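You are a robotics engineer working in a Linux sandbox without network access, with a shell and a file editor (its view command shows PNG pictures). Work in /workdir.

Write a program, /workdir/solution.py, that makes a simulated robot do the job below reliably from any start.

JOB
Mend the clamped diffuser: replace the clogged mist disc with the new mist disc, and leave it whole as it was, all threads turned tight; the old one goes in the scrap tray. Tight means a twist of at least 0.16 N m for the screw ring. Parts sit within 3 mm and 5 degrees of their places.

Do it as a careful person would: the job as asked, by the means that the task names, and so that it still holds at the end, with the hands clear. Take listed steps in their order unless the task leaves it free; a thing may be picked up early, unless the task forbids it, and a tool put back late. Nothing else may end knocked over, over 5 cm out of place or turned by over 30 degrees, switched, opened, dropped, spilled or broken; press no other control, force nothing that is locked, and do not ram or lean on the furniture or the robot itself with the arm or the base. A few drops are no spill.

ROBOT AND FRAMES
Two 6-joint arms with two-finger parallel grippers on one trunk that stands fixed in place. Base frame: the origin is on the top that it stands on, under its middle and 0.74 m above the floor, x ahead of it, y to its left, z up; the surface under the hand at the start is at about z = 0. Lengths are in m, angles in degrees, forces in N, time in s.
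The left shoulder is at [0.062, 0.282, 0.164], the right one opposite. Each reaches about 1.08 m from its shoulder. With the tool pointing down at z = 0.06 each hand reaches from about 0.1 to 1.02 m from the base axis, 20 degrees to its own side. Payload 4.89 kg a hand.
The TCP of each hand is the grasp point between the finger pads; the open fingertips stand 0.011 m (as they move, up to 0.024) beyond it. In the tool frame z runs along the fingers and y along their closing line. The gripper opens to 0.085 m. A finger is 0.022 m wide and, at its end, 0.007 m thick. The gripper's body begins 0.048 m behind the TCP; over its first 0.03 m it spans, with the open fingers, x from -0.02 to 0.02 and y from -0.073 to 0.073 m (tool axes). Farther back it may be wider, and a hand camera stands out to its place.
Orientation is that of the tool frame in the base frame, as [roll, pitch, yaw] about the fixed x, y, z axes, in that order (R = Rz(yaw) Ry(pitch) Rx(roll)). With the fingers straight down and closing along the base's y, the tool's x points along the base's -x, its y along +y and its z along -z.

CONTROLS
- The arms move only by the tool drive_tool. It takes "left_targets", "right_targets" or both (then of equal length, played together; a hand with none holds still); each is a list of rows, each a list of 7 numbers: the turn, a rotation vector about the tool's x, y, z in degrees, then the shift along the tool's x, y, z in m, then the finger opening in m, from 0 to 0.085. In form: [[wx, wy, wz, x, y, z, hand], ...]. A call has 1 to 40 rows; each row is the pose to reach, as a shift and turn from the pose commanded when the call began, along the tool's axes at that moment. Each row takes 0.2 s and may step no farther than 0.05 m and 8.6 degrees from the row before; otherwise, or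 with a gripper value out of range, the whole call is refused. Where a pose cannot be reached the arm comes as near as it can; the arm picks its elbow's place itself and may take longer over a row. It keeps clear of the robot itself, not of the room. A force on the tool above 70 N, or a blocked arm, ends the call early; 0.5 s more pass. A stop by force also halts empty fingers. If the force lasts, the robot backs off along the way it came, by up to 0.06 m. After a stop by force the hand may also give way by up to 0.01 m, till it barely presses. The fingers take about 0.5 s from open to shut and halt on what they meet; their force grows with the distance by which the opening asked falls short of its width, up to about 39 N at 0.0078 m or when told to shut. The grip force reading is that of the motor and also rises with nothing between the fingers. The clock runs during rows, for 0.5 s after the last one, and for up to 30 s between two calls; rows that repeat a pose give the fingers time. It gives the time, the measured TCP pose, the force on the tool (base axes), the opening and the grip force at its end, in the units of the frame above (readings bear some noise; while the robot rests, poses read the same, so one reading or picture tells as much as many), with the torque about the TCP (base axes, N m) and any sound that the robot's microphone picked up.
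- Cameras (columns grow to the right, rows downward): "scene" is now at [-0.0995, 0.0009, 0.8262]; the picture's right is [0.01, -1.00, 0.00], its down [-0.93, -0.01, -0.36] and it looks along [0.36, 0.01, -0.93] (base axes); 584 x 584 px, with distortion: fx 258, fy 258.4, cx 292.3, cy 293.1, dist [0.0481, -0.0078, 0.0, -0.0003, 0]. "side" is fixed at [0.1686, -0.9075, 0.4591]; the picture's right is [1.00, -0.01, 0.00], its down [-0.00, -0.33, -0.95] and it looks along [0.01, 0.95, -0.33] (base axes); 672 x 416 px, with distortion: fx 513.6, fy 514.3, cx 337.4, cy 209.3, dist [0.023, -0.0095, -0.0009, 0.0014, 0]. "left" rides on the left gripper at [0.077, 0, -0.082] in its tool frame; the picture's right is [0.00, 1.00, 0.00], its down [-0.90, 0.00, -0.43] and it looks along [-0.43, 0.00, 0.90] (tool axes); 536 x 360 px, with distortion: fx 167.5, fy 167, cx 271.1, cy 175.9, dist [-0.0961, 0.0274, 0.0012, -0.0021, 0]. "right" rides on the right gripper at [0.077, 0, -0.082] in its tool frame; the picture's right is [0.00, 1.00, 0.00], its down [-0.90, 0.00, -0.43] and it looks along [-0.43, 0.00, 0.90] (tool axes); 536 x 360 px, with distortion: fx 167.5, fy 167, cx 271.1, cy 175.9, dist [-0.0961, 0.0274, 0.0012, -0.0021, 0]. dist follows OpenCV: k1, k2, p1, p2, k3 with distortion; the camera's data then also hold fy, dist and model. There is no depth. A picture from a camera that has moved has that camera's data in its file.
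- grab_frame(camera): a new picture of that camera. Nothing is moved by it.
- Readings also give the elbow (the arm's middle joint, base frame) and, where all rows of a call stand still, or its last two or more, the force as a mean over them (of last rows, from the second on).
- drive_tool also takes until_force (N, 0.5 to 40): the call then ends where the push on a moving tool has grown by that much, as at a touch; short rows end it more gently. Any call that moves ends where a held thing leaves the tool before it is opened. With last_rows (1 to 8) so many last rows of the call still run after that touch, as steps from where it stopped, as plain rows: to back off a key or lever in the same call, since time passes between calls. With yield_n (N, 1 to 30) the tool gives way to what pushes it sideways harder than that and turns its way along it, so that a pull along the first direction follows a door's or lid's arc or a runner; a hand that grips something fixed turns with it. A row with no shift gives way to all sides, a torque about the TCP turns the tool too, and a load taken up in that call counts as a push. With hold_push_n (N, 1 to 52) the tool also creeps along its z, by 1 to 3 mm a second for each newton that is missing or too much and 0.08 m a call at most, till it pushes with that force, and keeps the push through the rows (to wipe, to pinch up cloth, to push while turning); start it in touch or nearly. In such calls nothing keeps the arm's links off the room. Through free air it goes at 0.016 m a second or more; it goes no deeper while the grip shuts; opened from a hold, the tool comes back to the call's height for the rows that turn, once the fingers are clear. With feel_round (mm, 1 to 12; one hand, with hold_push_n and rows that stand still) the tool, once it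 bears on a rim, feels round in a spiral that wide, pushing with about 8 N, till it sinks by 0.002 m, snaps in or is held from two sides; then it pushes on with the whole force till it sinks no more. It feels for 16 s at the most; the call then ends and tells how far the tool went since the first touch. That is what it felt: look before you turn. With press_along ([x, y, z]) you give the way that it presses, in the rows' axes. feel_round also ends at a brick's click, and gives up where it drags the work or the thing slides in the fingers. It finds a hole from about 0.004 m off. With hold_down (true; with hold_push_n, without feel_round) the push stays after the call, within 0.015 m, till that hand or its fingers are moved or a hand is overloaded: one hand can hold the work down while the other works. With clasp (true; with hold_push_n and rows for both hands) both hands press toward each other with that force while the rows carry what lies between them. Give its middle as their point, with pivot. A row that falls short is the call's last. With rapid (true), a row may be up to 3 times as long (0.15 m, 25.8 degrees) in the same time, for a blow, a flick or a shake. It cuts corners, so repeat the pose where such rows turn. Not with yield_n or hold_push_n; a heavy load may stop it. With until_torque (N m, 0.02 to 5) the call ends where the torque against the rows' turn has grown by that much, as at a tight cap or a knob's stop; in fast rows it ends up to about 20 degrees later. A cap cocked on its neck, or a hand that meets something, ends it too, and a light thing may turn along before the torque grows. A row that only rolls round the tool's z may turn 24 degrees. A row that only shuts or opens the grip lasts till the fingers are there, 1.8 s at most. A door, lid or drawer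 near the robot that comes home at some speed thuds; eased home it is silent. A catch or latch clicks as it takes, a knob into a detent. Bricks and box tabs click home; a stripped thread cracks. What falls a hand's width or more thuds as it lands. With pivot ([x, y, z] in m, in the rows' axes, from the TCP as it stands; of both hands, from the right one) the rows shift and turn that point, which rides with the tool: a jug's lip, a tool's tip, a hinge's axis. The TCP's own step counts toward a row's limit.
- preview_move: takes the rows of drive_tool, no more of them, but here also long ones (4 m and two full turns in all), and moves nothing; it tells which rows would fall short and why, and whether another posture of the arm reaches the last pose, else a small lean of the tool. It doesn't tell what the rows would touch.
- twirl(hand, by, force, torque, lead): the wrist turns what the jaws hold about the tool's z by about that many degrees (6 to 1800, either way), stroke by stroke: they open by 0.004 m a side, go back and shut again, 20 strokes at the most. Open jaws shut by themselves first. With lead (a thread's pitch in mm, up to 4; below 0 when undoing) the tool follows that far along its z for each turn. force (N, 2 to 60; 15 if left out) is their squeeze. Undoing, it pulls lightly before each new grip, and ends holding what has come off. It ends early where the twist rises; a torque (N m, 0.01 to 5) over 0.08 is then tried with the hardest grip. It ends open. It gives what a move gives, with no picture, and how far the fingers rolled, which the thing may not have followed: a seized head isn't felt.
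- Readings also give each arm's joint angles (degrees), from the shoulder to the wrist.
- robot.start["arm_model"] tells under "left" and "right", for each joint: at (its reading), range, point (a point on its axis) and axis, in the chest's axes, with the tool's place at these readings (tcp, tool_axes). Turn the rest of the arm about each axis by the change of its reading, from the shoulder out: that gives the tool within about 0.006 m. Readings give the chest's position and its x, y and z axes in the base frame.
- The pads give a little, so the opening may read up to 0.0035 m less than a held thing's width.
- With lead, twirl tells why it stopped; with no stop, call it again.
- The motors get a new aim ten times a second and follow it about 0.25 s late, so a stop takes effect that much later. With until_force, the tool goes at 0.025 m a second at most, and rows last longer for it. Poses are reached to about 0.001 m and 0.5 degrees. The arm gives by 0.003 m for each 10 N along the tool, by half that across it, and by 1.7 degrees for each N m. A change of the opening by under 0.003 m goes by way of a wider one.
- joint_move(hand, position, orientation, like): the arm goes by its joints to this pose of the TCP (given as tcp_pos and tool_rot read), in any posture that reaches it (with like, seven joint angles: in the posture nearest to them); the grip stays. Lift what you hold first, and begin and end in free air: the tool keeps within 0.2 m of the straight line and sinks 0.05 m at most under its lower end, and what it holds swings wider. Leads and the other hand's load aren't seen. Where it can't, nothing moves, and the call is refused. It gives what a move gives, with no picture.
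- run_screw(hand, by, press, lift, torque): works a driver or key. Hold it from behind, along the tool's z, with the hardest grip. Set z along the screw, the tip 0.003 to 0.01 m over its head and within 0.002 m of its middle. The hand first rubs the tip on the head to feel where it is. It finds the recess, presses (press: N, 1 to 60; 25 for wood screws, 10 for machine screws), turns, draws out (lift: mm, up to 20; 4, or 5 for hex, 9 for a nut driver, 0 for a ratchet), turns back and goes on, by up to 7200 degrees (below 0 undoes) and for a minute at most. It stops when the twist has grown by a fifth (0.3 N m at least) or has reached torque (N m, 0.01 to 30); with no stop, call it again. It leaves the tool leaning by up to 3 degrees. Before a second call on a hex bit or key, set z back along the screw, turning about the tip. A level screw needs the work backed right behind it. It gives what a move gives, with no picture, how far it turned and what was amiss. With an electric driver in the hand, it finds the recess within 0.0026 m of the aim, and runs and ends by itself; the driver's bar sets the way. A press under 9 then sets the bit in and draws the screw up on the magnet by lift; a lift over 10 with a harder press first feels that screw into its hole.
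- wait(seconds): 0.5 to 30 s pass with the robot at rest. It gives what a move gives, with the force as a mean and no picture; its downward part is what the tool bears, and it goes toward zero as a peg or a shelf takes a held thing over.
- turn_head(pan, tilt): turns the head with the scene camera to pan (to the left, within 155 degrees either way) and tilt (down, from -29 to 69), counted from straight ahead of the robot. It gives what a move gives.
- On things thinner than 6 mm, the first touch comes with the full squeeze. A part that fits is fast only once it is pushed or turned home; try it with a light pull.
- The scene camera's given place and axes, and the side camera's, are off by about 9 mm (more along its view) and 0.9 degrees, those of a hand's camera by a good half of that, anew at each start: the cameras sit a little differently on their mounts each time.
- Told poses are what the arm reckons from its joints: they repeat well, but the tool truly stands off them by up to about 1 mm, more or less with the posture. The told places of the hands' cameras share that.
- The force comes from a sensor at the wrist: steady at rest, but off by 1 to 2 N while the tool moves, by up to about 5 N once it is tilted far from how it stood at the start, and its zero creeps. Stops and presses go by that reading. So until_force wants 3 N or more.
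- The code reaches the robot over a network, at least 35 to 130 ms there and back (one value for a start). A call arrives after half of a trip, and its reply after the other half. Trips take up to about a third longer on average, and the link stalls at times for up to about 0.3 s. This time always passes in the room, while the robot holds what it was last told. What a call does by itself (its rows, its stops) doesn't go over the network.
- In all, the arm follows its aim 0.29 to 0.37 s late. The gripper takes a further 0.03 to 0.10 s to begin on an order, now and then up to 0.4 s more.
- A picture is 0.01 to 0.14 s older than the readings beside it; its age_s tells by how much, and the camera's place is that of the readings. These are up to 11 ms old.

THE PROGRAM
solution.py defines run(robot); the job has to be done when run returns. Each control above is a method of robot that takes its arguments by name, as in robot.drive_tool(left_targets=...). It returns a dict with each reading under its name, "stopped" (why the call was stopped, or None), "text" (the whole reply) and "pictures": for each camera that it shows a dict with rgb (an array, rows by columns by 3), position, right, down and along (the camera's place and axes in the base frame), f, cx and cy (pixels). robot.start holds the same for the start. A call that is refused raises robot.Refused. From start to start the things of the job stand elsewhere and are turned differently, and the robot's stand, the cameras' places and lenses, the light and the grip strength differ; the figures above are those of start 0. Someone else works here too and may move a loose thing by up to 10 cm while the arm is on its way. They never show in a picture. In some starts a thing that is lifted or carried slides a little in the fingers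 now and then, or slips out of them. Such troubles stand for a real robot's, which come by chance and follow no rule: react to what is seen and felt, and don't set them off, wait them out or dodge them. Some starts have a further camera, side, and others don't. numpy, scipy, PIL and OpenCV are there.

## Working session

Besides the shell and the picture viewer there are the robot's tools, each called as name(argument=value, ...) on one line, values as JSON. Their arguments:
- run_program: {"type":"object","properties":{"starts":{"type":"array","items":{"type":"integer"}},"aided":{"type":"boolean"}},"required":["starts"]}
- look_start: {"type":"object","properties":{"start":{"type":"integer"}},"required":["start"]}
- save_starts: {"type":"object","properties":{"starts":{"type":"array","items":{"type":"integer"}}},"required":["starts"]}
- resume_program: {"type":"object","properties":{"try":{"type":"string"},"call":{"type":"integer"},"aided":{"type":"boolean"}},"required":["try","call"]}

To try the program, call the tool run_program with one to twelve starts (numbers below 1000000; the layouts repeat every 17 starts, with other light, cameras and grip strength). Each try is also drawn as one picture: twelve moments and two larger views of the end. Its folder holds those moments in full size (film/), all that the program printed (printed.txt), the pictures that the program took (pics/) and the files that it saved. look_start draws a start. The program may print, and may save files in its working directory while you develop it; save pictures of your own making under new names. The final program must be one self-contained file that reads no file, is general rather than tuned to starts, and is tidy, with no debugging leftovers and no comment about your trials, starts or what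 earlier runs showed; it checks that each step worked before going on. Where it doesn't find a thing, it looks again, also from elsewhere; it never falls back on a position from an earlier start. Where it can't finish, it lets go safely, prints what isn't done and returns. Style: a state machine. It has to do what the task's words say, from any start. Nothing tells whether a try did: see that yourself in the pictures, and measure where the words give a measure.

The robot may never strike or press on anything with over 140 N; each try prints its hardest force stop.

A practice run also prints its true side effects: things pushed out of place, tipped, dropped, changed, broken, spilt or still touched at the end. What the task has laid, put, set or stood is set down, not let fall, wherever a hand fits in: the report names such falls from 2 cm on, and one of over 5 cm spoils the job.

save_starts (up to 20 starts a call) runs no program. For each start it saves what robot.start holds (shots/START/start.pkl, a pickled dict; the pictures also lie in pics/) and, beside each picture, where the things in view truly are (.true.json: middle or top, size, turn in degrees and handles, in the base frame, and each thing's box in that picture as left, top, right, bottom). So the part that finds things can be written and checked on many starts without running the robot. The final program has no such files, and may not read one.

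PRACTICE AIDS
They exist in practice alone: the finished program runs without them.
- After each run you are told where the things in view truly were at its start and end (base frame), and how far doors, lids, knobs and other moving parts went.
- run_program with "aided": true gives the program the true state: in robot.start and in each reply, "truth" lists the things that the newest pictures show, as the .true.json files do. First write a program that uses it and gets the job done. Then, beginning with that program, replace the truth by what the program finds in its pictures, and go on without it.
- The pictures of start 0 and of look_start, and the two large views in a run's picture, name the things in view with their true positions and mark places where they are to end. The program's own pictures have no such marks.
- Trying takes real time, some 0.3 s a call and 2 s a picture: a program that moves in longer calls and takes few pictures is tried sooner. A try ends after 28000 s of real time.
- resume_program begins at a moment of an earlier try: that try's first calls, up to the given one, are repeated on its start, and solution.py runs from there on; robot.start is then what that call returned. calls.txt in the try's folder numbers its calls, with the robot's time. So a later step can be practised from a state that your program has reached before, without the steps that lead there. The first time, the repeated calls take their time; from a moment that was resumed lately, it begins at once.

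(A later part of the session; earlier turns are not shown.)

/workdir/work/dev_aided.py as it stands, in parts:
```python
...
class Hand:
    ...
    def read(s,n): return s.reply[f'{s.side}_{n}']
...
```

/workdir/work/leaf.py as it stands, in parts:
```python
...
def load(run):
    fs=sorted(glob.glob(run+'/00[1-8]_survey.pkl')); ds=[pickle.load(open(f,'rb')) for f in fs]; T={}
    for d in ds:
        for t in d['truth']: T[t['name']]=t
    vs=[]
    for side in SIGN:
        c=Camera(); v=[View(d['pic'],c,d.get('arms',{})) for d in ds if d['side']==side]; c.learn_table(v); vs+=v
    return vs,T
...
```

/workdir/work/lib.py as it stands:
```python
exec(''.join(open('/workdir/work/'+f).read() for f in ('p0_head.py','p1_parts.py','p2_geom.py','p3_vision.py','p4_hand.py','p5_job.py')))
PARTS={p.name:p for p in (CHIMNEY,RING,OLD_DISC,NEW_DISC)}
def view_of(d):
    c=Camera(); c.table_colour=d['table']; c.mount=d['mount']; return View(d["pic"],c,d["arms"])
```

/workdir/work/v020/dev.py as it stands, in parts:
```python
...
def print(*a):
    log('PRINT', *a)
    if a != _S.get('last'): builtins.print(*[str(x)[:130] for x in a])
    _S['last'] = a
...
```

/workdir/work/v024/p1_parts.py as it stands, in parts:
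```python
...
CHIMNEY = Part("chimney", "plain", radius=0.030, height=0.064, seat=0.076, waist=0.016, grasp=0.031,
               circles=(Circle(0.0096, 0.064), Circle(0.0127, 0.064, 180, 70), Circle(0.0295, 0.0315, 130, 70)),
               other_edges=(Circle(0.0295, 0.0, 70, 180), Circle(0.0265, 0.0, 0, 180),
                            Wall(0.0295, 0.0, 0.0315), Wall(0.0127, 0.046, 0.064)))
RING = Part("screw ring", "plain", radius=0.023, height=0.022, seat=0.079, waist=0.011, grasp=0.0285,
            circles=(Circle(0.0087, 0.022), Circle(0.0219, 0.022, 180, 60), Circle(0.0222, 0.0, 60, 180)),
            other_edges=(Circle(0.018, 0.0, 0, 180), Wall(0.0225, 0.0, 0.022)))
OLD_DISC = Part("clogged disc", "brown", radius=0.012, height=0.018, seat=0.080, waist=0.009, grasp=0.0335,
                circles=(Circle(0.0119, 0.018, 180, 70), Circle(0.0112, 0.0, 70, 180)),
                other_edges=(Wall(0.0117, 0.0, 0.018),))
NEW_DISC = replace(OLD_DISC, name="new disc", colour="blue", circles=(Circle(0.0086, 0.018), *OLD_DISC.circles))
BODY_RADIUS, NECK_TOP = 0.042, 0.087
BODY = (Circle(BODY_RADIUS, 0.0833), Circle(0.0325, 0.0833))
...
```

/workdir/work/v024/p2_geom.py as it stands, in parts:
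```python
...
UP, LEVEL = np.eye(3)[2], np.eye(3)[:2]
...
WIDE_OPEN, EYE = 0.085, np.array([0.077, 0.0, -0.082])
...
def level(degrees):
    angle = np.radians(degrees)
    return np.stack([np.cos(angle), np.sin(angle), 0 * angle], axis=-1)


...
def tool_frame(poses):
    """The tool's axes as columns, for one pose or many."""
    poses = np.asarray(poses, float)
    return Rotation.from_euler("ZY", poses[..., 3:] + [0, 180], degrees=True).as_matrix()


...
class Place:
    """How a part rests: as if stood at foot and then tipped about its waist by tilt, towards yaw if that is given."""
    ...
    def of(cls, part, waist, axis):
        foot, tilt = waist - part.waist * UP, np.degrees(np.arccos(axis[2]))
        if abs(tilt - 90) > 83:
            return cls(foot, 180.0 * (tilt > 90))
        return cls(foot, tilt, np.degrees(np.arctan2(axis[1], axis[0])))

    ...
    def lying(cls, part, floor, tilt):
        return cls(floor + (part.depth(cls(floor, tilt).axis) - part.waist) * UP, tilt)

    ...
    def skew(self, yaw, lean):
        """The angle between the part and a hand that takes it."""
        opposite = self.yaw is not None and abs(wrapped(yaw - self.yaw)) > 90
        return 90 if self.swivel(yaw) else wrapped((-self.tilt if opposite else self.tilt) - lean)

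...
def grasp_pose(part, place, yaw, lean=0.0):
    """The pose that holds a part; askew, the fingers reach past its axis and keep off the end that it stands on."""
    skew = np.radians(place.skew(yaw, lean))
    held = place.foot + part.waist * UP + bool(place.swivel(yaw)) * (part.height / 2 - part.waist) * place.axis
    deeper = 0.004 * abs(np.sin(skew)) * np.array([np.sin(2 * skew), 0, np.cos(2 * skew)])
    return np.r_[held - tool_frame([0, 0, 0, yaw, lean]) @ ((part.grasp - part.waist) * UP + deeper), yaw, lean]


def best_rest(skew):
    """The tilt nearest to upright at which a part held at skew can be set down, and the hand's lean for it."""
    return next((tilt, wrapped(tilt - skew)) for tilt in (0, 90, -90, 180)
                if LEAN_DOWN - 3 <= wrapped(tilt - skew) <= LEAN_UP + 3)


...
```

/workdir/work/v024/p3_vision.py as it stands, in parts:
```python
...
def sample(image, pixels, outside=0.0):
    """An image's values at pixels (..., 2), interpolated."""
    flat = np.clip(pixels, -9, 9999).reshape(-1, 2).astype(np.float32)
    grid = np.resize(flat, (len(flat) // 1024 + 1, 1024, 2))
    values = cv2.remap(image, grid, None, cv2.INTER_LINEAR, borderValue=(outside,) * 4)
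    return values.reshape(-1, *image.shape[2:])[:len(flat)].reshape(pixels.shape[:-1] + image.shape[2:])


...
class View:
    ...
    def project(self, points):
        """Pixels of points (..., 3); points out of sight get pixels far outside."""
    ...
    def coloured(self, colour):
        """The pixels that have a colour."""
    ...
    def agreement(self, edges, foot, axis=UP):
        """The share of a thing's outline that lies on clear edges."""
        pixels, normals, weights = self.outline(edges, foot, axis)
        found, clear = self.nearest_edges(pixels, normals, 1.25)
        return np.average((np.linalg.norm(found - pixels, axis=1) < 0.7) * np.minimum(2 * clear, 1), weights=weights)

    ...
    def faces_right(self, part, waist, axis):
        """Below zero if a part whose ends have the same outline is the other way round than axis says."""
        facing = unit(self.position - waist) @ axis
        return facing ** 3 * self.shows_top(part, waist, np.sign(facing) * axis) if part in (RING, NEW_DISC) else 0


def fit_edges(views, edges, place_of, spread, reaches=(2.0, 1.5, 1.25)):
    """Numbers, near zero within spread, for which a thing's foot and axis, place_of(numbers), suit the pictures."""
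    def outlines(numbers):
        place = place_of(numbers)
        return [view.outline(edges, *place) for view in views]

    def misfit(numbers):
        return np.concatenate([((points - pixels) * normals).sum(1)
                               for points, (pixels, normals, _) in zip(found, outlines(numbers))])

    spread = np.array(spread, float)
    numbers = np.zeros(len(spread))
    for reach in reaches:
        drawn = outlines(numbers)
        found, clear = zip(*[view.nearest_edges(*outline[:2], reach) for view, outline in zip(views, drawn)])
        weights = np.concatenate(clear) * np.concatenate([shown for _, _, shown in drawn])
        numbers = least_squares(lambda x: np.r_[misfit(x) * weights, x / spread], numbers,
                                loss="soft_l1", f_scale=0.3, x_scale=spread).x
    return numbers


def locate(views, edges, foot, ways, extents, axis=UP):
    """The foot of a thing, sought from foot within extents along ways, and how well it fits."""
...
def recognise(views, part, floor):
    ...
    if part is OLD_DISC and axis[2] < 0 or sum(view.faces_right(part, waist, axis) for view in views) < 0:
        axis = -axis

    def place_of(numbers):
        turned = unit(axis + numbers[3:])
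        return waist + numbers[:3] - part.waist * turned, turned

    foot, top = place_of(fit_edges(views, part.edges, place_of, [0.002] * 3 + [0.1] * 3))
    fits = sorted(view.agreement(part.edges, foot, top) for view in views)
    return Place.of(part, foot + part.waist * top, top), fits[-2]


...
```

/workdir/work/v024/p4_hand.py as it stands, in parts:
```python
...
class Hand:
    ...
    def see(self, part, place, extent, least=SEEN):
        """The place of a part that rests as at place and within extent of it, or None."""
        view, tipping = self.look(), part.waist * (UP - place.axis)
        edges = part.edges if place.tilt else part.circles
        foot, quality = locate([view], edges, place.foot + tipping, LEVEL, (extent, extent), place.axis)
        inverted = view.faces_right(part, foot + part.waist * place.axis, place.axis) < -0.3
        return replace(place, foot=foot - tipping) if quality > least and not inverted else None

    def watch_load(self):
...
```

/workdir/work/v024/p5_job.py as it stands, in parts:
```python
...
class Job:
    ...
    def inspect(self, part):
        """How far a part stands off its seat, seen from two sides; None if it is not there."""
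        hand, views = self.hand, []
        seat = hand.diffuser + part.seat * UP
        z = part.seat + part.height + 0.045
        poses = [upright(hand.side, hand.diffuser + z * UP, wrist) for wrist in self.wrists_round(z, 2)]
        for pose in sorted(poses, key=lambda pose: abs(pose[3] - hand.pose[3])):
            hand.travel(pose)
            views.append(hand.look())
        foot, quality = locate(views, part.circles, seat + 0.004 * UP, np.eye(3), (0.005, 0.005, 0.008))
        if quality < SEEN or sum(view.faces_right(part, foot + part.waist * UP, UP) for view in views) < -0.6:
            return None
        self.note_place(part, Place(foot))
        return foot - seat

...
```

```bash
cd /workdir/work; cat > tips.py <<'E'
from lib import *
for part in (CHIMNEY,RING,NEW_DISC):
    tip=0.024-0.013*(2*part.radius/WIDE_OPEN)**3; out=[]
    for tilt in (0,90,180)+((118,) if part is CHIMNEY else ()):
        row=[]
        for yaw in (0,180) if tilt%180 else (0,):
            for lean in (-40,-24,0,24,50,65):
                pl=replace(Place.lying(part,np.zeros(3),tilt),yaw=0 if tilt%180 else None)
                def low(pl,yaw,lean):
                    p=grasp_pose(part,pl,yaw,lean); F=tool_frame(p); return p[2]+tip*F[2,2]-0.011*abs(F[2,0]),p,F
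                h,p,F=low(pl,yaw,lean); t2,l2=best_rest(pl.skew(yaw,lean))
                h2=low(Place.lying(part,np.zeros(3),t2),0,l2)[0]
                rel=p[:3]+tip*F[:,2]-pl.foot-part.waist*UP; past=np.linalg.norm(np.cross(rel,pl.axis))
                row.append('%.0f/%.0f/%.0f'%(h*1000,h2*1000,past*1000))
        print(part.name[:5],tilt,*row)
E
python3 tips.py; python3 - <<'E'
def sub(f,a,b):
    s=open(f).read(); assert s.count(a)==1,(f,a,s.count(a)); open(f,'w').write(s.replace(a,b))
sub('p2_geom.py','''    deeper = 0.004 * abs(np.sin(skew)) * np.array([np.sin(2 * skew), 0, np.cos(2 * skew)])
''','''    aslant = np.array([np.sin(2 * skew), 0, np.cos(2 * skew)])
    deeper = 0.004 * abs(np.sin(skew)) * aslant + (part.radius - NEW_DISC.radius) / 4 * (aslant - UP)
''')
sub('p3_vision.py','''

def fit_edges(''','''
    def mistaken(self, part, waist, axis):
        """Whether a thing that has a part's outline is the other way round, or else is the other disc."""
        rim = self.project(waist + 0.011 * level(np.arange(0, 360, 15)))
        shares = {disc: sample(self.coloured(disc.colour).astype(np.float32), rim).mean() for disc in DISCS}
        return self.faces_right(part, waist, axis) < -0.3 or max(shares.values()) > shares.get(part, 1) + 0.25


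def fit_edges(''')
sub('p1_parts.py','BODY_RADIUS, NECK_TOP','DISCS = OLD_DISC, NEW_DISC\nBODY_RADIUS, NECK_TOP')
sub('p4_hand.py','''        inverted = view.faces_right(part, foot + part.waist * place.axis, place.axis) < -0.3
        return replace(place, foot=foot - tipping) if quality > least and not inverted else None
''','''        mistaken = view.mistaken(part, foot + part.waist * place.axis, place.axis)
        return replace(place, foot=foot - tipping) if quality > least and not mistaken else None
''')
sub('p5_job.py','sum(view.faces_right(part, foot + part.waist * UP, UP) for view in views) < -0.6','all(view.mistaken(part, foot + part.waist * UP, UP) for view in views)')
sub('p3_vision.py','''    fits = sorted(view.agreement(part.edges, foot, top) for view in views)
    return Place.of(part, foot + part.waist * top, top), fits[-2]''','''    waist = foot + part.waist * top
    fits = sorted(view.agreement(part.edges, foot, top) * (not view.mistaken(part, waist, top)) for view in views)
    return Place.of(part, waist, top), fits[-2]''')
E
echo; python3 tips.py
cat > mist.py <<'E'
from lib import *
import pickle,glob
from multiprocessing import Pool
N={'mist disc':NEW_DISC,'clogged mist disc':OLD_DISC,'screw ring':RING}
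def one(f):
    d=pickle.load(open(f,'rb')); v=view_of(d); out=[]; T={t['name']:t for t in d['truth'] if 'centre' in t}
    for n,t in T.items():
        if n in N and t['tilt']<5:
            c=np.array(t['centre'])
            if np.linalg.norm((c-d['pose'][:3])[:2])>0.02 or n!='screw ring' and 'screw ring' in T and np.linalg.norm(c-T['screw ring']['centre'])<0.03: continue
            if 'diffuser chimney' in T and np.linalg.norm(c-T['diffuser chimney']['centre'])<0.05: continue
            p=N[n]; foot,q=locate([v],p.circles,c-p.waist*UP,LEVEL,(0.004,0.004)); w=foot+p.waist*UP
            out.append((n,bool(v.mistaken(p,w,UP)),p is RING or bool(v.mistaken(OLD_DISC if p is NEW_DISC else NEW_DISC,w,UP)),f[8:],round(q,2)))
    return out
if __name__=='__main__':
    fs=[f for f in glob.glob('../runs/02[1456]_*/*.pkl')+glob.glob('../runs/01[45]_*/*.pkl') if f.endswith(('see.pkl','inspect.pkl'))]
    with Pool(2) as P: R=sum(P.map(one,fs),[])
    print(Counter(r[:3] for r in R)); print([r[3:] for r in R if r[1]][:12])
E
python3 mist.py
```

```text
chimn 0 8/8/4 9/9/2 12/12/0 9/9/2 7/7/6 6/18/7
chimn 90 17/17/6 18/18/7 21/21/8 18/18/7 17/8/4 17/9/3 17/7/6 18/18/7 21/21/8 18/18/7 17/17/4 17/41/3
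chimn 180 40/17/4 41/41/2 44/44/0 41/41/2 39/17/6 38/18/7
chimn 118 23/41/2 25/40/4 27/17/7 22/20/8 19/18/8 19/17/6 20/19/8 22/20/8 27/17/7 25/17/4 23/42/1 22/43/0
screw 0 2/2/5 4/4/2 7/7/0 4/4/2 2/2/6 1/10/7
screw 90 9/9/6 10/10/7 14/14/8 10/10/7 9/2/5 10/4/3 9/2/6 10/10/7 14/14/8 10/10/7 9/9/5 10/4/3
screw 180 2/9/5 4/4/2 7/7/0 4/4/2 2/9/6 1/10/7
new d 0 5/5/1 7/7/0 10/10/0 7/7/0 3/3/2 1/5/3
new d 90 3/3/2 5/5/3 9/9/3 5/5/3 2/5/1 2/7/0 3/3/2 5/5/3 9/9/3 5/5/3 2/2/1 2/7/0
new d 180 5/2/1 7/7/0 10/10/0 7/7/0 3/3/2 1/5/3

chimn 0 8/8/10 9/9/6 12/12/0 9/9/6 7/7/13 6/9/15
chimn 90 10/10/13 9/9/16 12/12/17 9/9/16 11/8/10 13/9/6 10/7/13 9/9/16 12/12/17 9/9/16 11/11/10 13/41/6
chimn 180 40/11/10 41/41/6 44/44/0 41/41/6 39/10/13 38/9/15
chimn 118 20/41/6 20/40/10 20/9/15 14/11/17 11/9/16 12/10/13 12/10/17 14/11/17 20/9/15 20/11/10 21/42/3 22/43/1
screw 0 2/2/8 4/4/5 7/7/0 4/4/5 2/2/10 1/5/12
screw 90 5/5/10 5/5/12 8/8/14 5/5/12 6/2/8 7/4/5 5/2/10 5/5/12 8/8/14 5/5/12 6/6/8 7/4/5
screw 180 2/6/8 4/4/5 7/7/0 4/4/5 2/5/10 1/5/12
new d 0 5/5/1 7/7/0 10/10/0 7/7/0 3/3/2 1/5/3
new d 90 3/3/2 5/5/3 9/9/3 5/5/3 2/5/1 2/7/0 3/3/2 5/5/3 9/9/3 5/5/3 2/2/1 2/7/0
new d 180 5/2/1 7/7/0 10/10/0 7/7/0 3/3/2 1/5/3
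Counter({('screw ring', False, True): 444, ('mist disc', False, True): 232, ('clogged mist disc', False, True): 125, ('mist disc', False, False): 6})
[]
```

```bash
cd /workdir/work; cat build.sh; wc -l p?_*.py; ls
```

```text
cd /workdir/work
if [ "$1" = final ]; then cat p0_head.py p1_parts.py p2_geom.py p3_vision.py p4_hand.py p5_job.py > ../solution.py; else cat p0_head.py p1_parts.py p2_geom.py p3_vision.py p4_hand.py p5_job.py dev.py $1 > ../solution.py; fi
python3 -m py_compile ../solution.py && wc -l ../solution.py
   18 p0_head.py
   85 p1_parts.py
  342 p2_geom.py
  314 p3_vision.py
  127 p4_hand.py
  533 p5_job.py
 1419 total
a.png
b.png
blk.py
blk2.py
blk3.py
bright.py
build.sh
cal.pkl
cam.py
col.py
col2.py
collect.py
data.py
dev.py
dev_aided.py
devlib.py
dry.py
fall.py
fit0.py
fit1.py
flip.py
gap.py
inh.py
inject.py
leaf.png
leaf.py
leaf2.py
leaf3.py
lib.py
loc.py
lum.py
m2.py
map.py
mast.png
merit.py
mist.py
msk.py
nr.py
null.py
old_geom.py
p0_head.py
p1_parts.py
p2_geom.py
p3_vision.py
p4_hand.py
p5_job.py
poses.pk
probe1.py
probe2.py
prof.py
pv.py
rec.py
rec2.py
rec3.py
rm.py
rm2.py
rmap.py
scenes0.png
scenes1.png
scenes2.png
sides0.png
sides1.png
sight.py
sight2.py
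sight3.py
sight4.py
sight5.py
sight6.py
slides.py
sv.py
tips.py
v.png
v015
v019
v020
v024
v2.png
vt.py
world.py
zoom.py
```

```bash
cd /workdir/work; cat p0_head.py p1_parts.py p2_geom.py
```

```text
"""Mends the clamped diffuser: the clogged mist disc is replaced with the new one.

A state machine leads through the job.  All things are found with the hand
cameras, which are calibrated on the diffuser itself.  A hand's pose is
(x, y, z, yaw, lean): the tool points down, is turned by yaw and, where room
is short, leans about its closing line.  Lengths are in m, angles in degrees.
"""
from collections import Counter
from contextlib import suppress
from dataclasses import dataclass, replace
from functools import cache, cached_property

import cv2
import numpy as np
from scipy import ndimage
from scipy.optimize import least_squares
from scipy.spatial.distance import cdist
from scipy.spatial.transform import Rotation


# --------------------------------------------------------------------- parts

@dataclass(frozen=True)
class Circle:
    """A round edge, and how far to both sides of its nearest point it is seen from above and from below."""
    radius: float
    height: float
    above: float = 180.0
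    below: float = 0.0

    def points(self):
        """Rows of radius, height, angle from the eye, whether seen from above and from below, whether straight."""
        arc = max(self.above, self.below)
        angles = np.linspace(-arc, arc, int(arc / 180 * (24 + 1000 * self.radius)))
        return [(self.radius, self.height, a, abs(a) < self.above, abs(a) < self.below, False) for a in angles]


@dataclass(frozen=True)
class Wall:
    """The two straight edges of a cylinder."""
    radius: float
    low: float
    high: float

    def points(self):
        heights = np.arange(self.low + 0.002, self.high - 0.001, 0.003)
        return [(self.radius, height, angle, True, True, True) for angle in (-80, 80) for height in heights]


@dataclass(frozen=True)
class Part:
    """A round part.  Heights count from its foot; seat is the foot's height in the diffuser.

    It is held at its waist, with the TCP at the height grasp.  Of its edges,
    the circles are enough to know it by while it stands upright.
    """
    name: str
    colour: str
    radius: float
    height: float
    seat: float
    waist: float
    grasp: float
    circles: tuple
    other_edges: tuple

    @property
    def edges(self):
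        return self.circles + self.other_edges

    @cached_property
    def profile(self):
        """The radii of its circles and their heights above the waist."""
        return np.array([(edge.radius, edge.height - self.waist) for edge in self.edges if isinstance(edge, Circle)]).T

    @property
    def span(self):
        """How far it reaches from its waist in any direction."""
        return np.hypot(*self.profile).max()

    def depth(self, axes):
        """How far it reaches down from its waist when its top points along axes."""
        radii, heights = self.profile
        return (radii * np.linalg.norm(axes[..., :2], axis=-1, keepdims=True) - heights * axes[..., 2:]).max(-1)


CHIMNEY = Part("chimney", "plain", radius=0.030, height=0.064, seat=0.076, waist=0.016, grasp=0.031,
               circles=(Circle(0.0096, 0.064), Circle(0.0127, 0.064, 180, 70), Circle(0.0295, 0.0315, 130, 70)),
               other_edges=(Circle(0.0295, 0.0, 70, 180), Circle(0.0265, 0.0, 0, 180),
                            Wall(0.0295, 0.0, 0.0315), Wall(0.0127, 0.046, 0.064)))
RING = Part("screw ring", "plain", radius=0.023, height=0.022, seat=0.079, waist=0.011, grasp=0.0285,
            circles=(Circle(0.0087, 0.022), Circle(0.0219, 0.022, 180, 60), Circle(0.0222, 0.0, 60, 180)),
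            other_edges=(Circle(0.018, 0.0, 0, 180), Wall(0.0225, 0.0, 0.022)))
OLD_DISC = Part("clogged disc", "brown", radius=0.012, height=0.018, seat=0.080, waist=0.009, grasp=0.0335,
                circles=(Circle(0.0119, 0.018, 180, 70), Circle(0.0112, 0.0, 70, 180)),
                other_edges=(Wall(0.0117, 0.0, 0.018),))
NEW_DISC = replace(OLD_DISC, name="new disc", colour="blue", circles=(Circle(0.0086, 0.018), *OLD_DISC.circles))
DISCS = OLD_DISC, NEW_DISC
BODY_RADIUS, NECK_TOP = 0.042, 0.087
BODY = (Circle(BODY_RADIUS, 0.0833), Circle(0.0325, 0.0833))
THREAD_PITCH_MM, THREAD_LENGTH = 2, 0.006
TIGHT = 0.28
TRAY_RADIUS, TRAY_FLOOR, TRAY_RIM = 0.064, 0.004, 0.025


# ------------------------------------------------------------ robot and room

UP, LEVEL = np.eye(3)[2], np.eye(3)[:2]
SIGN = {"left": 1, "right": -1}
OTHER = {"left": "right", "right": "left"}
ARM_BASE = {side: np.array([0.06, 0.42 * sign]) for side, sign in SIGN.items()}
SHOULDER_Z, UPPER_ARM, FOREARM = 0.164, 0.425, 0.392
TOOL_OFFSET, WRIST_LENGTH, TOOL_LENGTH = 0.134, 0.1, 0.242
NEAREST, LONGEST_SPAN = 0.258, 0.79
WIDE_OPEN, EYE = 0.085, np.array([0.077, 0.0, -0.082])
TALLEST, TABLE_RIM, HIGH_Z, FAR = 0.29, 0.14, 0.4, 0.36
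AMPLE, MAST_GUARD, OWN_GUARD, OTHER_GUARD = 0.025, 0.008, 0.023, 0.021
UPPER_BALLS, LOWER_BALLS, HAND_BALLS = slice(12), slice(12, None), slice(25, None)
CAMERA_BALLS, BULKY_BALLS = slice(40, 42), slice(12, 42)
LEAN_UP, LEAN_DOWN = 50, -40


def level(degrees):
    angle = np.radians(degrees)
    return np.stack([np.cos(angle), np.sin(angle), 0 * angle], axis=-1)


def unit(vectors):
    return vectors / (np.linalg.norm(vectors, axis=-1, keepdims=True) + 1e-12)


def tool_frame(poses):
    """The tool's axes as columns, for one pose or many."""
    poses = np.asarray(poses, float)
    return Rotation.from_euler("ZY", poses[..., 3:] + [0, 180], degrees=True).as_matrix()


def heading(side, points):
    """The way an arm faces when its last joint is over a point."""
    offset = np.asarray(points)[..., :2] - ARM_BASE[side]
    distance = np.maximum(np.linalg.norm(offset, axis=-1), TOOL_OFFSET)
    return np.degrees(np.arctan2(offset[..., 1], offset[..., 0]) + SIGN[side] * np.arcsin(TOOL_OFFSET / distance))


def upright(side, point, wrist=0.0):
    """The pose at a point with the tool straight down, turned by wrist against the arm."""
    return np.r_[point, heading(side, point) + wrist, 0.0]


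def resting_pose(side, outward):
    """A pose high above the table, with the arm turned away from the middle."""
    facing = SIGN[side] * outward
    offset = 0.45 * level(facing) + TOOL_OFFSET * level(facing - SIGN[side] * 90)
    return np.r_[ARM_BASE[side] + offset[:2], HIGH_Z, facing, 0.0]


def shifted(pose, shift):
    return pose + np.r_[shift, 0.0, 0.0]


def wrapped(degrees):
    return (degrees + 180) % 360 - 180


@dataclass(frozen=True)
class Place:
    """How a part rests: as if stood at foot and then tipped about its waist by tilt, towards yaw if that is given."""
    foot: np.ndarray
    tilt: float = 0.0
    yaw: float = None

    @classmethod
    def of(cls, part, waist, axis):
        foot, tilt = waist - part.waist * UP, np.degrees(np.arccos(axis[2]))
        if abs(tilt - 90) > 83:
            return cls(foot, 180.0 * (tilt > 90))
        return cls(foot, tilt, np.degrees(np.arctan2(axis[1], axis[0])))

    @classmethod
    def lying(cls, part, floor, tilt):
        return cls(floor + (part.depth(cls(floor, tilt).axis) - part.waist) * UP, tilt)

    @property
    def axis(self):
        return -tool_frame([0, 0, 0, self.yaw or 0, self.tilt])[:, 2]

    @property
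    def on_table(self):
        return self.foot[2] < 0.06

    def swivel(self, yaw):
        """Zero if a hand at this yaw closes across the part's axis; a quarter turn if it takes it by its ends."""
        turn = 0 if self.yaw is None else wrapped(self.yaw - yaw)
        return 90 * np.sign(turn) * (45 < abs(turn) < 135)

    def skew(self, yaw, lean):
        """The angle between the part and a hand that takes it."""
        opposite = self.yaw is not None and abs(wrapped(yaw - self.yaw)) > 90
        return 90 if self.swivel(yaw) else wrapped((-self.tilt if opposite else self.tilt) - lean)

    def regrasps(self, yaw, lean):
        """How often a hand that takes the part has to set it down before it holds it straight."""
        skew = self.skew(yaw, lean)
        return (abs(skew) > 3) + abs(best_rest(skew)[0]) / 90 + abs(self.swivel(yaw)) / 180


def grasp_pose(part, place, yaw, lean=0.0):
    """The pose that holds a part; askew, the fingers reach past its axis and keep off the end that it stands on."""
    skew = np.radians(place.skew(yaw, lean))
    held = place.foot + part.waist * UP + bool(place.swivel(yaw)) * (part.height / 2 - part.waist) * place.axis
    aslant = np.array([np.sin(2 * skew), 0, np.cos(2 * skew)])
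    deeper = 0.004 * abs(np.sin(skew)) * aslant + (part.radius - NEW_DISC.radius) / 4 * (aslant - UP)
    return np.r_[held - tool_frame([0, 0, 0, yaw, lean]) @ ((part.grasp - part.waist) * UP + deeper), yaw, lean]


def best_rest(skew):
    """The tilt nearest to upright at which a part held at skew can be set down, and the hand's lean for it."""
    return next((tilt, wrapped(tilt - skew)) for tilt in (0, 90, -90, 180)
                if LEAN_DOWN - 3 <= wrapped(tilt - skew) <= LEAN_UP + 3)


def hover_pose(part, grasp, gap=0.045):
    """The pose, back along the fingers from a grasp, from which the part is looked at."""
    return shifted(grasp, (part.grasp - part.height - gap) * tool_frame(grasp)[:, 2])


def subdivide(side, corners, step):
    """Poses on arcs round the arm's base from corner to corner, the first corner left out."""
    poses = []
    for a, b in zip(corners, corners[1:]):
        ends = [complex(*(pose[:2] - ARM_BASE[side])) for pose in (a, b)]
        radii, angles = np.abs(ends), np.angle(ends)
        length = np.linalg.norm([radii.max() * np.ptp(angles), np.ptp(radii), b[2] - a[2]])
        count = int(np.ceil(max(length / step, np.linalg.norm(b[3:] - a[3:]) / 8.0) - 1e-6))
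        for t in np.linspace(0, 1, count + 1)[1:]:
            offset = (radii @ [1 - t, t]) * np.exp(1j * (angles @ [1 - t, t]))
            poses.append(np.r_[ARM_BASE[side] + [offset.real, offset.imag], a[2:] + t * (b[2:] - a[2:])])
    return np.array(poses or corners[-1:])


def arm_balls(side, poses, opening, load=None):
    """Balls that cover an arm and its load: centres (poses, balls, 3), radii, and which poses it can take."""
    poses = np.atleast_2d(poses)
    tcp = poses[:, :3]
    x, y, z = np.moveaxis(tool_frame(poses), -1, 0)
    last_joint = tcp - TOOL_LENGTH * z
    facing = heading(side, last_joint)
    ahead, inward = level(facing), level(facing - 90 * SIGN[side])
    onward = SIGN[side] * np.cross(inward, z)
    onward /= np.linalg.norm(onward, axis=1, keepdims=True)
    shoulder = np.r_[ARM_BASE[side], SHOULDER_Z] + 0 * tcp
    wrist = last_joint - WRIST_LENGTH * onward - TOOL_OFFSET * inward
    out, rise = ((wrist - shoulder) * ahead).sum(1), wrist[:, 2] - SHOULDER_Z
    span = np.hypot(out, rise)
    slant = np.arctan2(out, rise) - np.arccos(np.clip(
        (UPPER_ARM ** 2 + span ** 2 - FOREARM ** 2) / (2 * UPPER_ARM * span), -1, 1))
    elbow = shoulder + UPPER_ARM * (np.sin(slant)[:, None] * ahead + np.cos(slant)[:, None] * UP)
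    links = [
        (shoulder + 0.06 * inward, shoulder + 0.155 * inward, 0.066, 3),
        (shoulder + 0.138 * inward, elbow + 0.138 * inward, 0.056, 9),
        (elbow + 0.155 * inward, elbow, 0.064, 4),
        (elbow, wrist, 0.044, 9),
        (wrist - 0.015 * inward, wrist + TOOL_OFFSET * inward, 0.045, 5),
        (wrist + TOOL_OFFSET * inward - 0.02 * onward, last_joint, 0.045, 4),
        (tcp - 0.26 * z, tcp - 0.085 * z, 0.042, 6),
    ]
    balls = [(a + t * (b - a), radius) for a, b, radius, count in links for t in np.linspace(0, 1, count)]
    balls += [(tcp + 0.085 * x - 0.098 * z, 0.026), (tcp - 0.034 * x - 0.075 * z, 0.026)]
    tip = 0.024 - 0.013 * (opening / WIDE_OPEN) ** 3
    for way in (-y, y):
        finger = tcp + way * opening / 2
        balls += [(finger + 0.002 * way + (tip - 0.011) * z, 0.011),
                  (finger + 0.006 * way - 0.008 * z, 0.012),
                  (finger + 0.010 * way - 0.030 * z, 0.016),
                  (tcp + (0.034 + opening / 4) * way - 0.062 * z, 0.02)]
    if load:
        balls.append((tcp + (load.grasp - 0.7 * load.radius) * z, 1.2 * load.radius))
    distance = np.linalg.norm(last_joint[:, :2] - ARM_BASE[side], axis=1)
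    possible = ((distance >= NEAREST) & (span <= LONGEST_SPAN) & (np.abs(facing) < 160)
                & (np.abs(poses[:, 3] - facing) < 162))
    return np.stack([centre for centre, _ in balls], axis=1), np.array([r for _, r in balls]), possible


def post_distance(points, x, y, radius, top):
    """Signed distance from an upright cylinder that stands on the table."""
    aside = np.hypot(points[..., 0] - x, points[..., 1] - y) - radius
    above = points[..., 2] - top
    return np.hypot(np.maximum(aside, 0), np.maximum(above, 0)) + np.minimum(np.maximum(aside, above), 0)


def mast_distance(points):
    """Distance from the robot's camera mast: its foot, its bracket, its pole and its head."""
    foot = post_distance(points, 0.0, 0.0, 0.05, 0.08)
    beyond = np.abs(points - [-0.02, 0.0, 0.1]) - [0.096, 0.029, 0.017]
    bracket = np.linalg.norm(np.maximum(beyond, 0), axis=-1) + np.minimum(beyond.max(-1), 0)
    root, way = np.array([-0.003, 0.0, 0.115]), np.array([-0.218, 0.0, 0.976])
    along = np.clip((points - root) @ way, 0, 0.7)
    pole = np.linalg.norm(points - root - along[..., None] * way, axis=-1) - 0.021
    head = np.linalg.norm(points - [-0.15, 0.0, 0.8], axis=-1) - 0.12
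    return np.minimum.reduce([foot, bracket, pole, head])


class Room:
    """What stands in the arms' way: the robot, the job's things (posts) and other clutter."""

    CELL = 0.01
    CORNER = np.array([-0.5, -0.8, 0.0])
    SHAPE = (120, 160, 34)

    def __init__(self):
        self.points = self.CORNER + self.CELL * np.moveaxis(np.indices(self.SHAPE), 0, -1)
        self.empty = np.zeros(self.SHAPE, bool)
        self.covered = np.zeros(self.SHAPE[:2], bool)
        self.posts = {}
        self.arms = {}
        self.clutter = np.ones(self.SHAPE)
        self.bare = np.zeros(self.SHAPE[:2])
        self.mapped = np.zeros(self.SHAPE[:2], bool)

    def carve(self, view):
        """Notes what a new view shows: all is empty through which it sees the table with a margin."""
        inside = cv2.distanceTransform(view.table.astype(np.uint8), cv2.DIST_L2, 3)
        points, ground = self.points[~self.empty], self.points[:, :, 0]
        depths = np.maximum((points - view.position) @ view.axes[2], 0.02)
        margins = 1.5 + np.minimum(points[:, 2], 0.007) * view.focal[0] / depths
        self.empty[~self.empty] = sample(inside, view.project(points)) > margins
        self.covered |= (sample(inside, view.project(ground), outside=9) < 1.2) & ~view.hidden_by_arms(ground)

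    def map_clutter(self):
        """Takes for clutter what covers the table but is not known, and for a rim what lies beyond its far edges."""
        bare = self.empty[:, :, 0]
        patches, _ = ndimage.label(ndimage.binary_opening(bare, iterations=2))
        seen = (patches == 1 + np.argmax(np.bincount(patches.ravel(), minlength=2)[1:])).astype(np.uint8)
        top = cv2.fillConvexPoly(seen, cv2.convexHull(cv2.findNonZero(seen)), 1) > 0
        posts = [(0.0, 0.0, 0.05, 1.0), *[(*base, 0.08, 1.0) for base in ARM_BASE.values()], *self.posts.values()]
        known = np.minimum.reduce([post_distance(self.points[:, :, 0], *post) for post in posts]) < 0.035
        footprint = ndimage.binary_opening(top & self.covered & ~bare & ~known, iterations=2)
        beyond = ~top & (post_distance(self.points[:, :, 0], *self.posts["body"]) > FAR)
        heights = ndimage.maximum_filter(np.maximum(TALLEST * footprint, TABLE_RIM * beyond), size=7)
        filled = (self.points[..., 2] < heights[..., None] - 1e-6) & ~self.empty
        for layer in range(1, self.SHAPE[2]):
            filled[:, :, layer] &= ndimage.binary_dilation(filled[:, :, layer - 1])
        if filled.any():
            self.clutter = self.CELL * (ndimage.distance_transform_edt(~filled) - 0.5)
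        self.bare = self.CELL * ndimage.distance_transform_edt(bare)
        self.mapped = top & ndimage.binary_fill_holes(ndimage.binary_dilation(seen, iterations=3) | known)

    def sightings(self, views, part):
        """The points on the table and on the diffuser where the views show a part's colour, the likeliest first.

        A plain colour tells much only where the bare table used to be behind it, and nothing on the diffuser.
        """
        ground = self.points[:, :, 0]
        away = post_distance(ground, *self.posts["body"])
        floors = ground + np.where(away < 0, OLD_DISC.seat, 0.0)[..., None] * UP
        points = floors + (part.depth(UP) + 0.005) * UP
        free = self.mapped & (self.distance(points, ignore=("tray", "clamp")) > 0)
        points, votes, voters = points[free], np.zeros(free.shape), np.ones(free.shape)
        for view in views:
            alike = sample(view.likeness(part), view.project(points), outside=np.nan)
            seen = ~np.isnan(alike) & self.in_sight(view.position, points) & ~view.hidden_by_arms(points)
            behind = (view.at_height(view.project(points), 0.0) - self.CORNER[:2]) / self.CELL
            telling = (ndimage.map_coordinates(self.bare, behind.T, order=1) > self.CELL) | (part.colour != "plain")
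            votes[free] += np.where(seen, np.minimum(alike, np.where(telling, 1.0, 0.25)), 0)
            voters[free] += seen
        scores = ndimage.gaussian_filter(np.maximum(votes / voters, 0), 0.45 * part.radius / self.CELL)
        peaks = free & (scores > 0.04) & (scores == ndimage.maximum_filter(scores, size=7))
        if part.colour == "plain":
            floors[away < 0, :2] = self.posts["body"][:2]
        return floors[peaks][np.argsort(-scores[peaks] / (1 + (away[peaks] / 0.3) ** 2))]

    def in_sight(self, eyes, points):
        """Which points have nothing solid between them and the eyes."""
        way = points + unit(eyes - points) * np.arange(0.03, 0.3, 0.015)[:, None, None]
        return ~((self.distance(way, ignore=("tray", "clamp")) < 0) & (way[..., 2] < eyes[..., 2])).any(0)

    def distance(self, points, ignore=()):
        """Distance of points from all that stands on the table."""
        cells = np.moveaxis((points - self.CORNER) / self.CELL, -1, 0)
        found = [mast_distance(points) - MAST_GUARD, ndimage.map_coordinates(self.clutter, cells, order=1, cval=1.0)]
        found += [post_distance(points, *post) for name, post in self.posts.items() if name not in ignore]
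        return np.minimum.reduce(found)

    def clearance(self, side, poses, opening, load=None, ignore=(), other_pose=None):
        """For each pose, the gap between the arm and the nearest obstacle."""
        other = OTHER[side]
        centres, radii, possible = arm_balls(side, poses, opening, load)
        theirs, their_radii, _ = arm_balls(other, self.arms[other] if other_pose is None else other_pose, WIDE_OPEN)
        to_arm = np.minimum.reduce([
            (cdist(centres.reshape(-1, 3), theirs[0]) - their_radii).min(1).reshape(centres.shape[:2]),
            post_distance(centres, *ARM_BASE[other], 0.076, 0.1),
            post_distance(centres, *ARM_BASE[other], 0.064, 0.24)]) - radii
        hand, upper = centres[:, HAND_BALLS], centres[:, UPPER_BALLS]
        to_self = np.minimum((np.linalg.norm(hand[:, :, None] - upper[:, None], axis=-1) - radii[UPPER_BALLS]).min(2),
                             post_distance(hand, *ARM_BASE[side], 0.076, 0.1)) - radii[HAND_BALLS]
        to_things = self.distance(centres[:, LOWER_BALLS], ignore) - radii[LOWER_BALLS]
        to_table = centres[:, BULKY_BALLS, 2] - radii[BULKY_BALLS]
        gaps = np.c_[to_things, to_table, to_arm - OTHER_GUARD, to_self - OWN_GUARD].min(1)
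        return np.where(possible, gaps, -1.0)

    def route(self, side, start, goal, opening, load=None):
        """The corners of a low, short and clear way from start to goal (up, across, down), or None."""
        ends = sorted([start[2], goal[2]])
        heights = [ends[1], *[z for z in (0.11, 0.14, 0.17, 0.21, 0.27, 0.33, HIGH_Z) if z > ends[0]], ends[0]]
        at_ends = self.clearance(side, [start, goal], opening, load)
        needed, wanted = np.clip(at_ends.min() - 0.003, -0.05, 0.004), np.clip(at_ends.min(), 0.012, AMPLE)
        if at_ends[1] < needed:
            return None
        detours = [np.array([x, y]) for x in (0.14, 0.22, 0.30, 0.40) for y in np.arange(-0.3, 0.31, 0.1)]
        best_cost, best = np.inf, None
        for via in [None] + detours:
            for z in heights:
                corners = [start, *[np.r_[end[:2], max(z, end[2]), end[3:]] for end in (start, goal)], goal]
                if via is not None:
                    before, after = np.linalg.norm(via - start[:2]), np.linalg.norm(via - goal[:2])
                    corners.insert(2, np.r_[via, z, (after * start[3:] + before * goal[3:]) / (before + after + 1e-9)])
                legs = np.diff(np.array(corners)[:, :3], axis=0)
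                cost = np.linalg.norm(legs[:, :2], axis=1).sum() + np.abs(legs[:, 2]).sum() + 0.02 * (via is not None)
                if cost >= best_cost - 0.002:
                    continue
                gaps = self.clearance(side, subdivide(side, corners, 0.015), opening, load)
                cost += 0.5 * (np.maximum(1 - gaps / wanted, 0) ** 2).sum()
                if cost < best_cost and gaps.min() > needed:
                    best_cost, best = cost, corners[1:]
        return best or self.winding_route(side, start, goal, opening, load, needed)

    def winding_route(self, side, start, goal, opening, load, needed):
        """Corners found by growing random trees of clear moves from start and from goal until they meet, or None."""
        def clear(path, corner):
            gaps = self.clearance(side, subdivide(side, [path[-1], corner], 0.015), opening, load)
            return bool(gaps.min() > (needed if len(path) == 1 else 0.004))

        random, scale = np.random.default_rng(0), np.array([0.06, 0.06, 0.06, 40, 16])
        bounds = [-1, -1, min(start[2], goal[2]) + 0.04, -360, LEAN_DOWN], [1, 1, HIGH_Z + 0.05, 360, LEAN_UP]
        trees = [[start]], [[goal]]
        for tree in trees * 600:
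            corner = np.clip(tree[random.integers(len(tree))][-1] + scale * random.normal(size=5), *bounds)
            if self.clearance(side, corner, opening, load)[0] > 0.008:
                paths = [min(paths, key=lambda path: np.linalg.norm((path[-1] - corner) / scale)) for paths in trees]
                joined = [clear(path, corner) for path in paths]
                if all(joined):
                    return [*paths[0][1:], corner, *reversed(paths[1])]
                if any(joined):
                    trees[joined[1]].append([*paths[joined[1]], corner])
        return None
```

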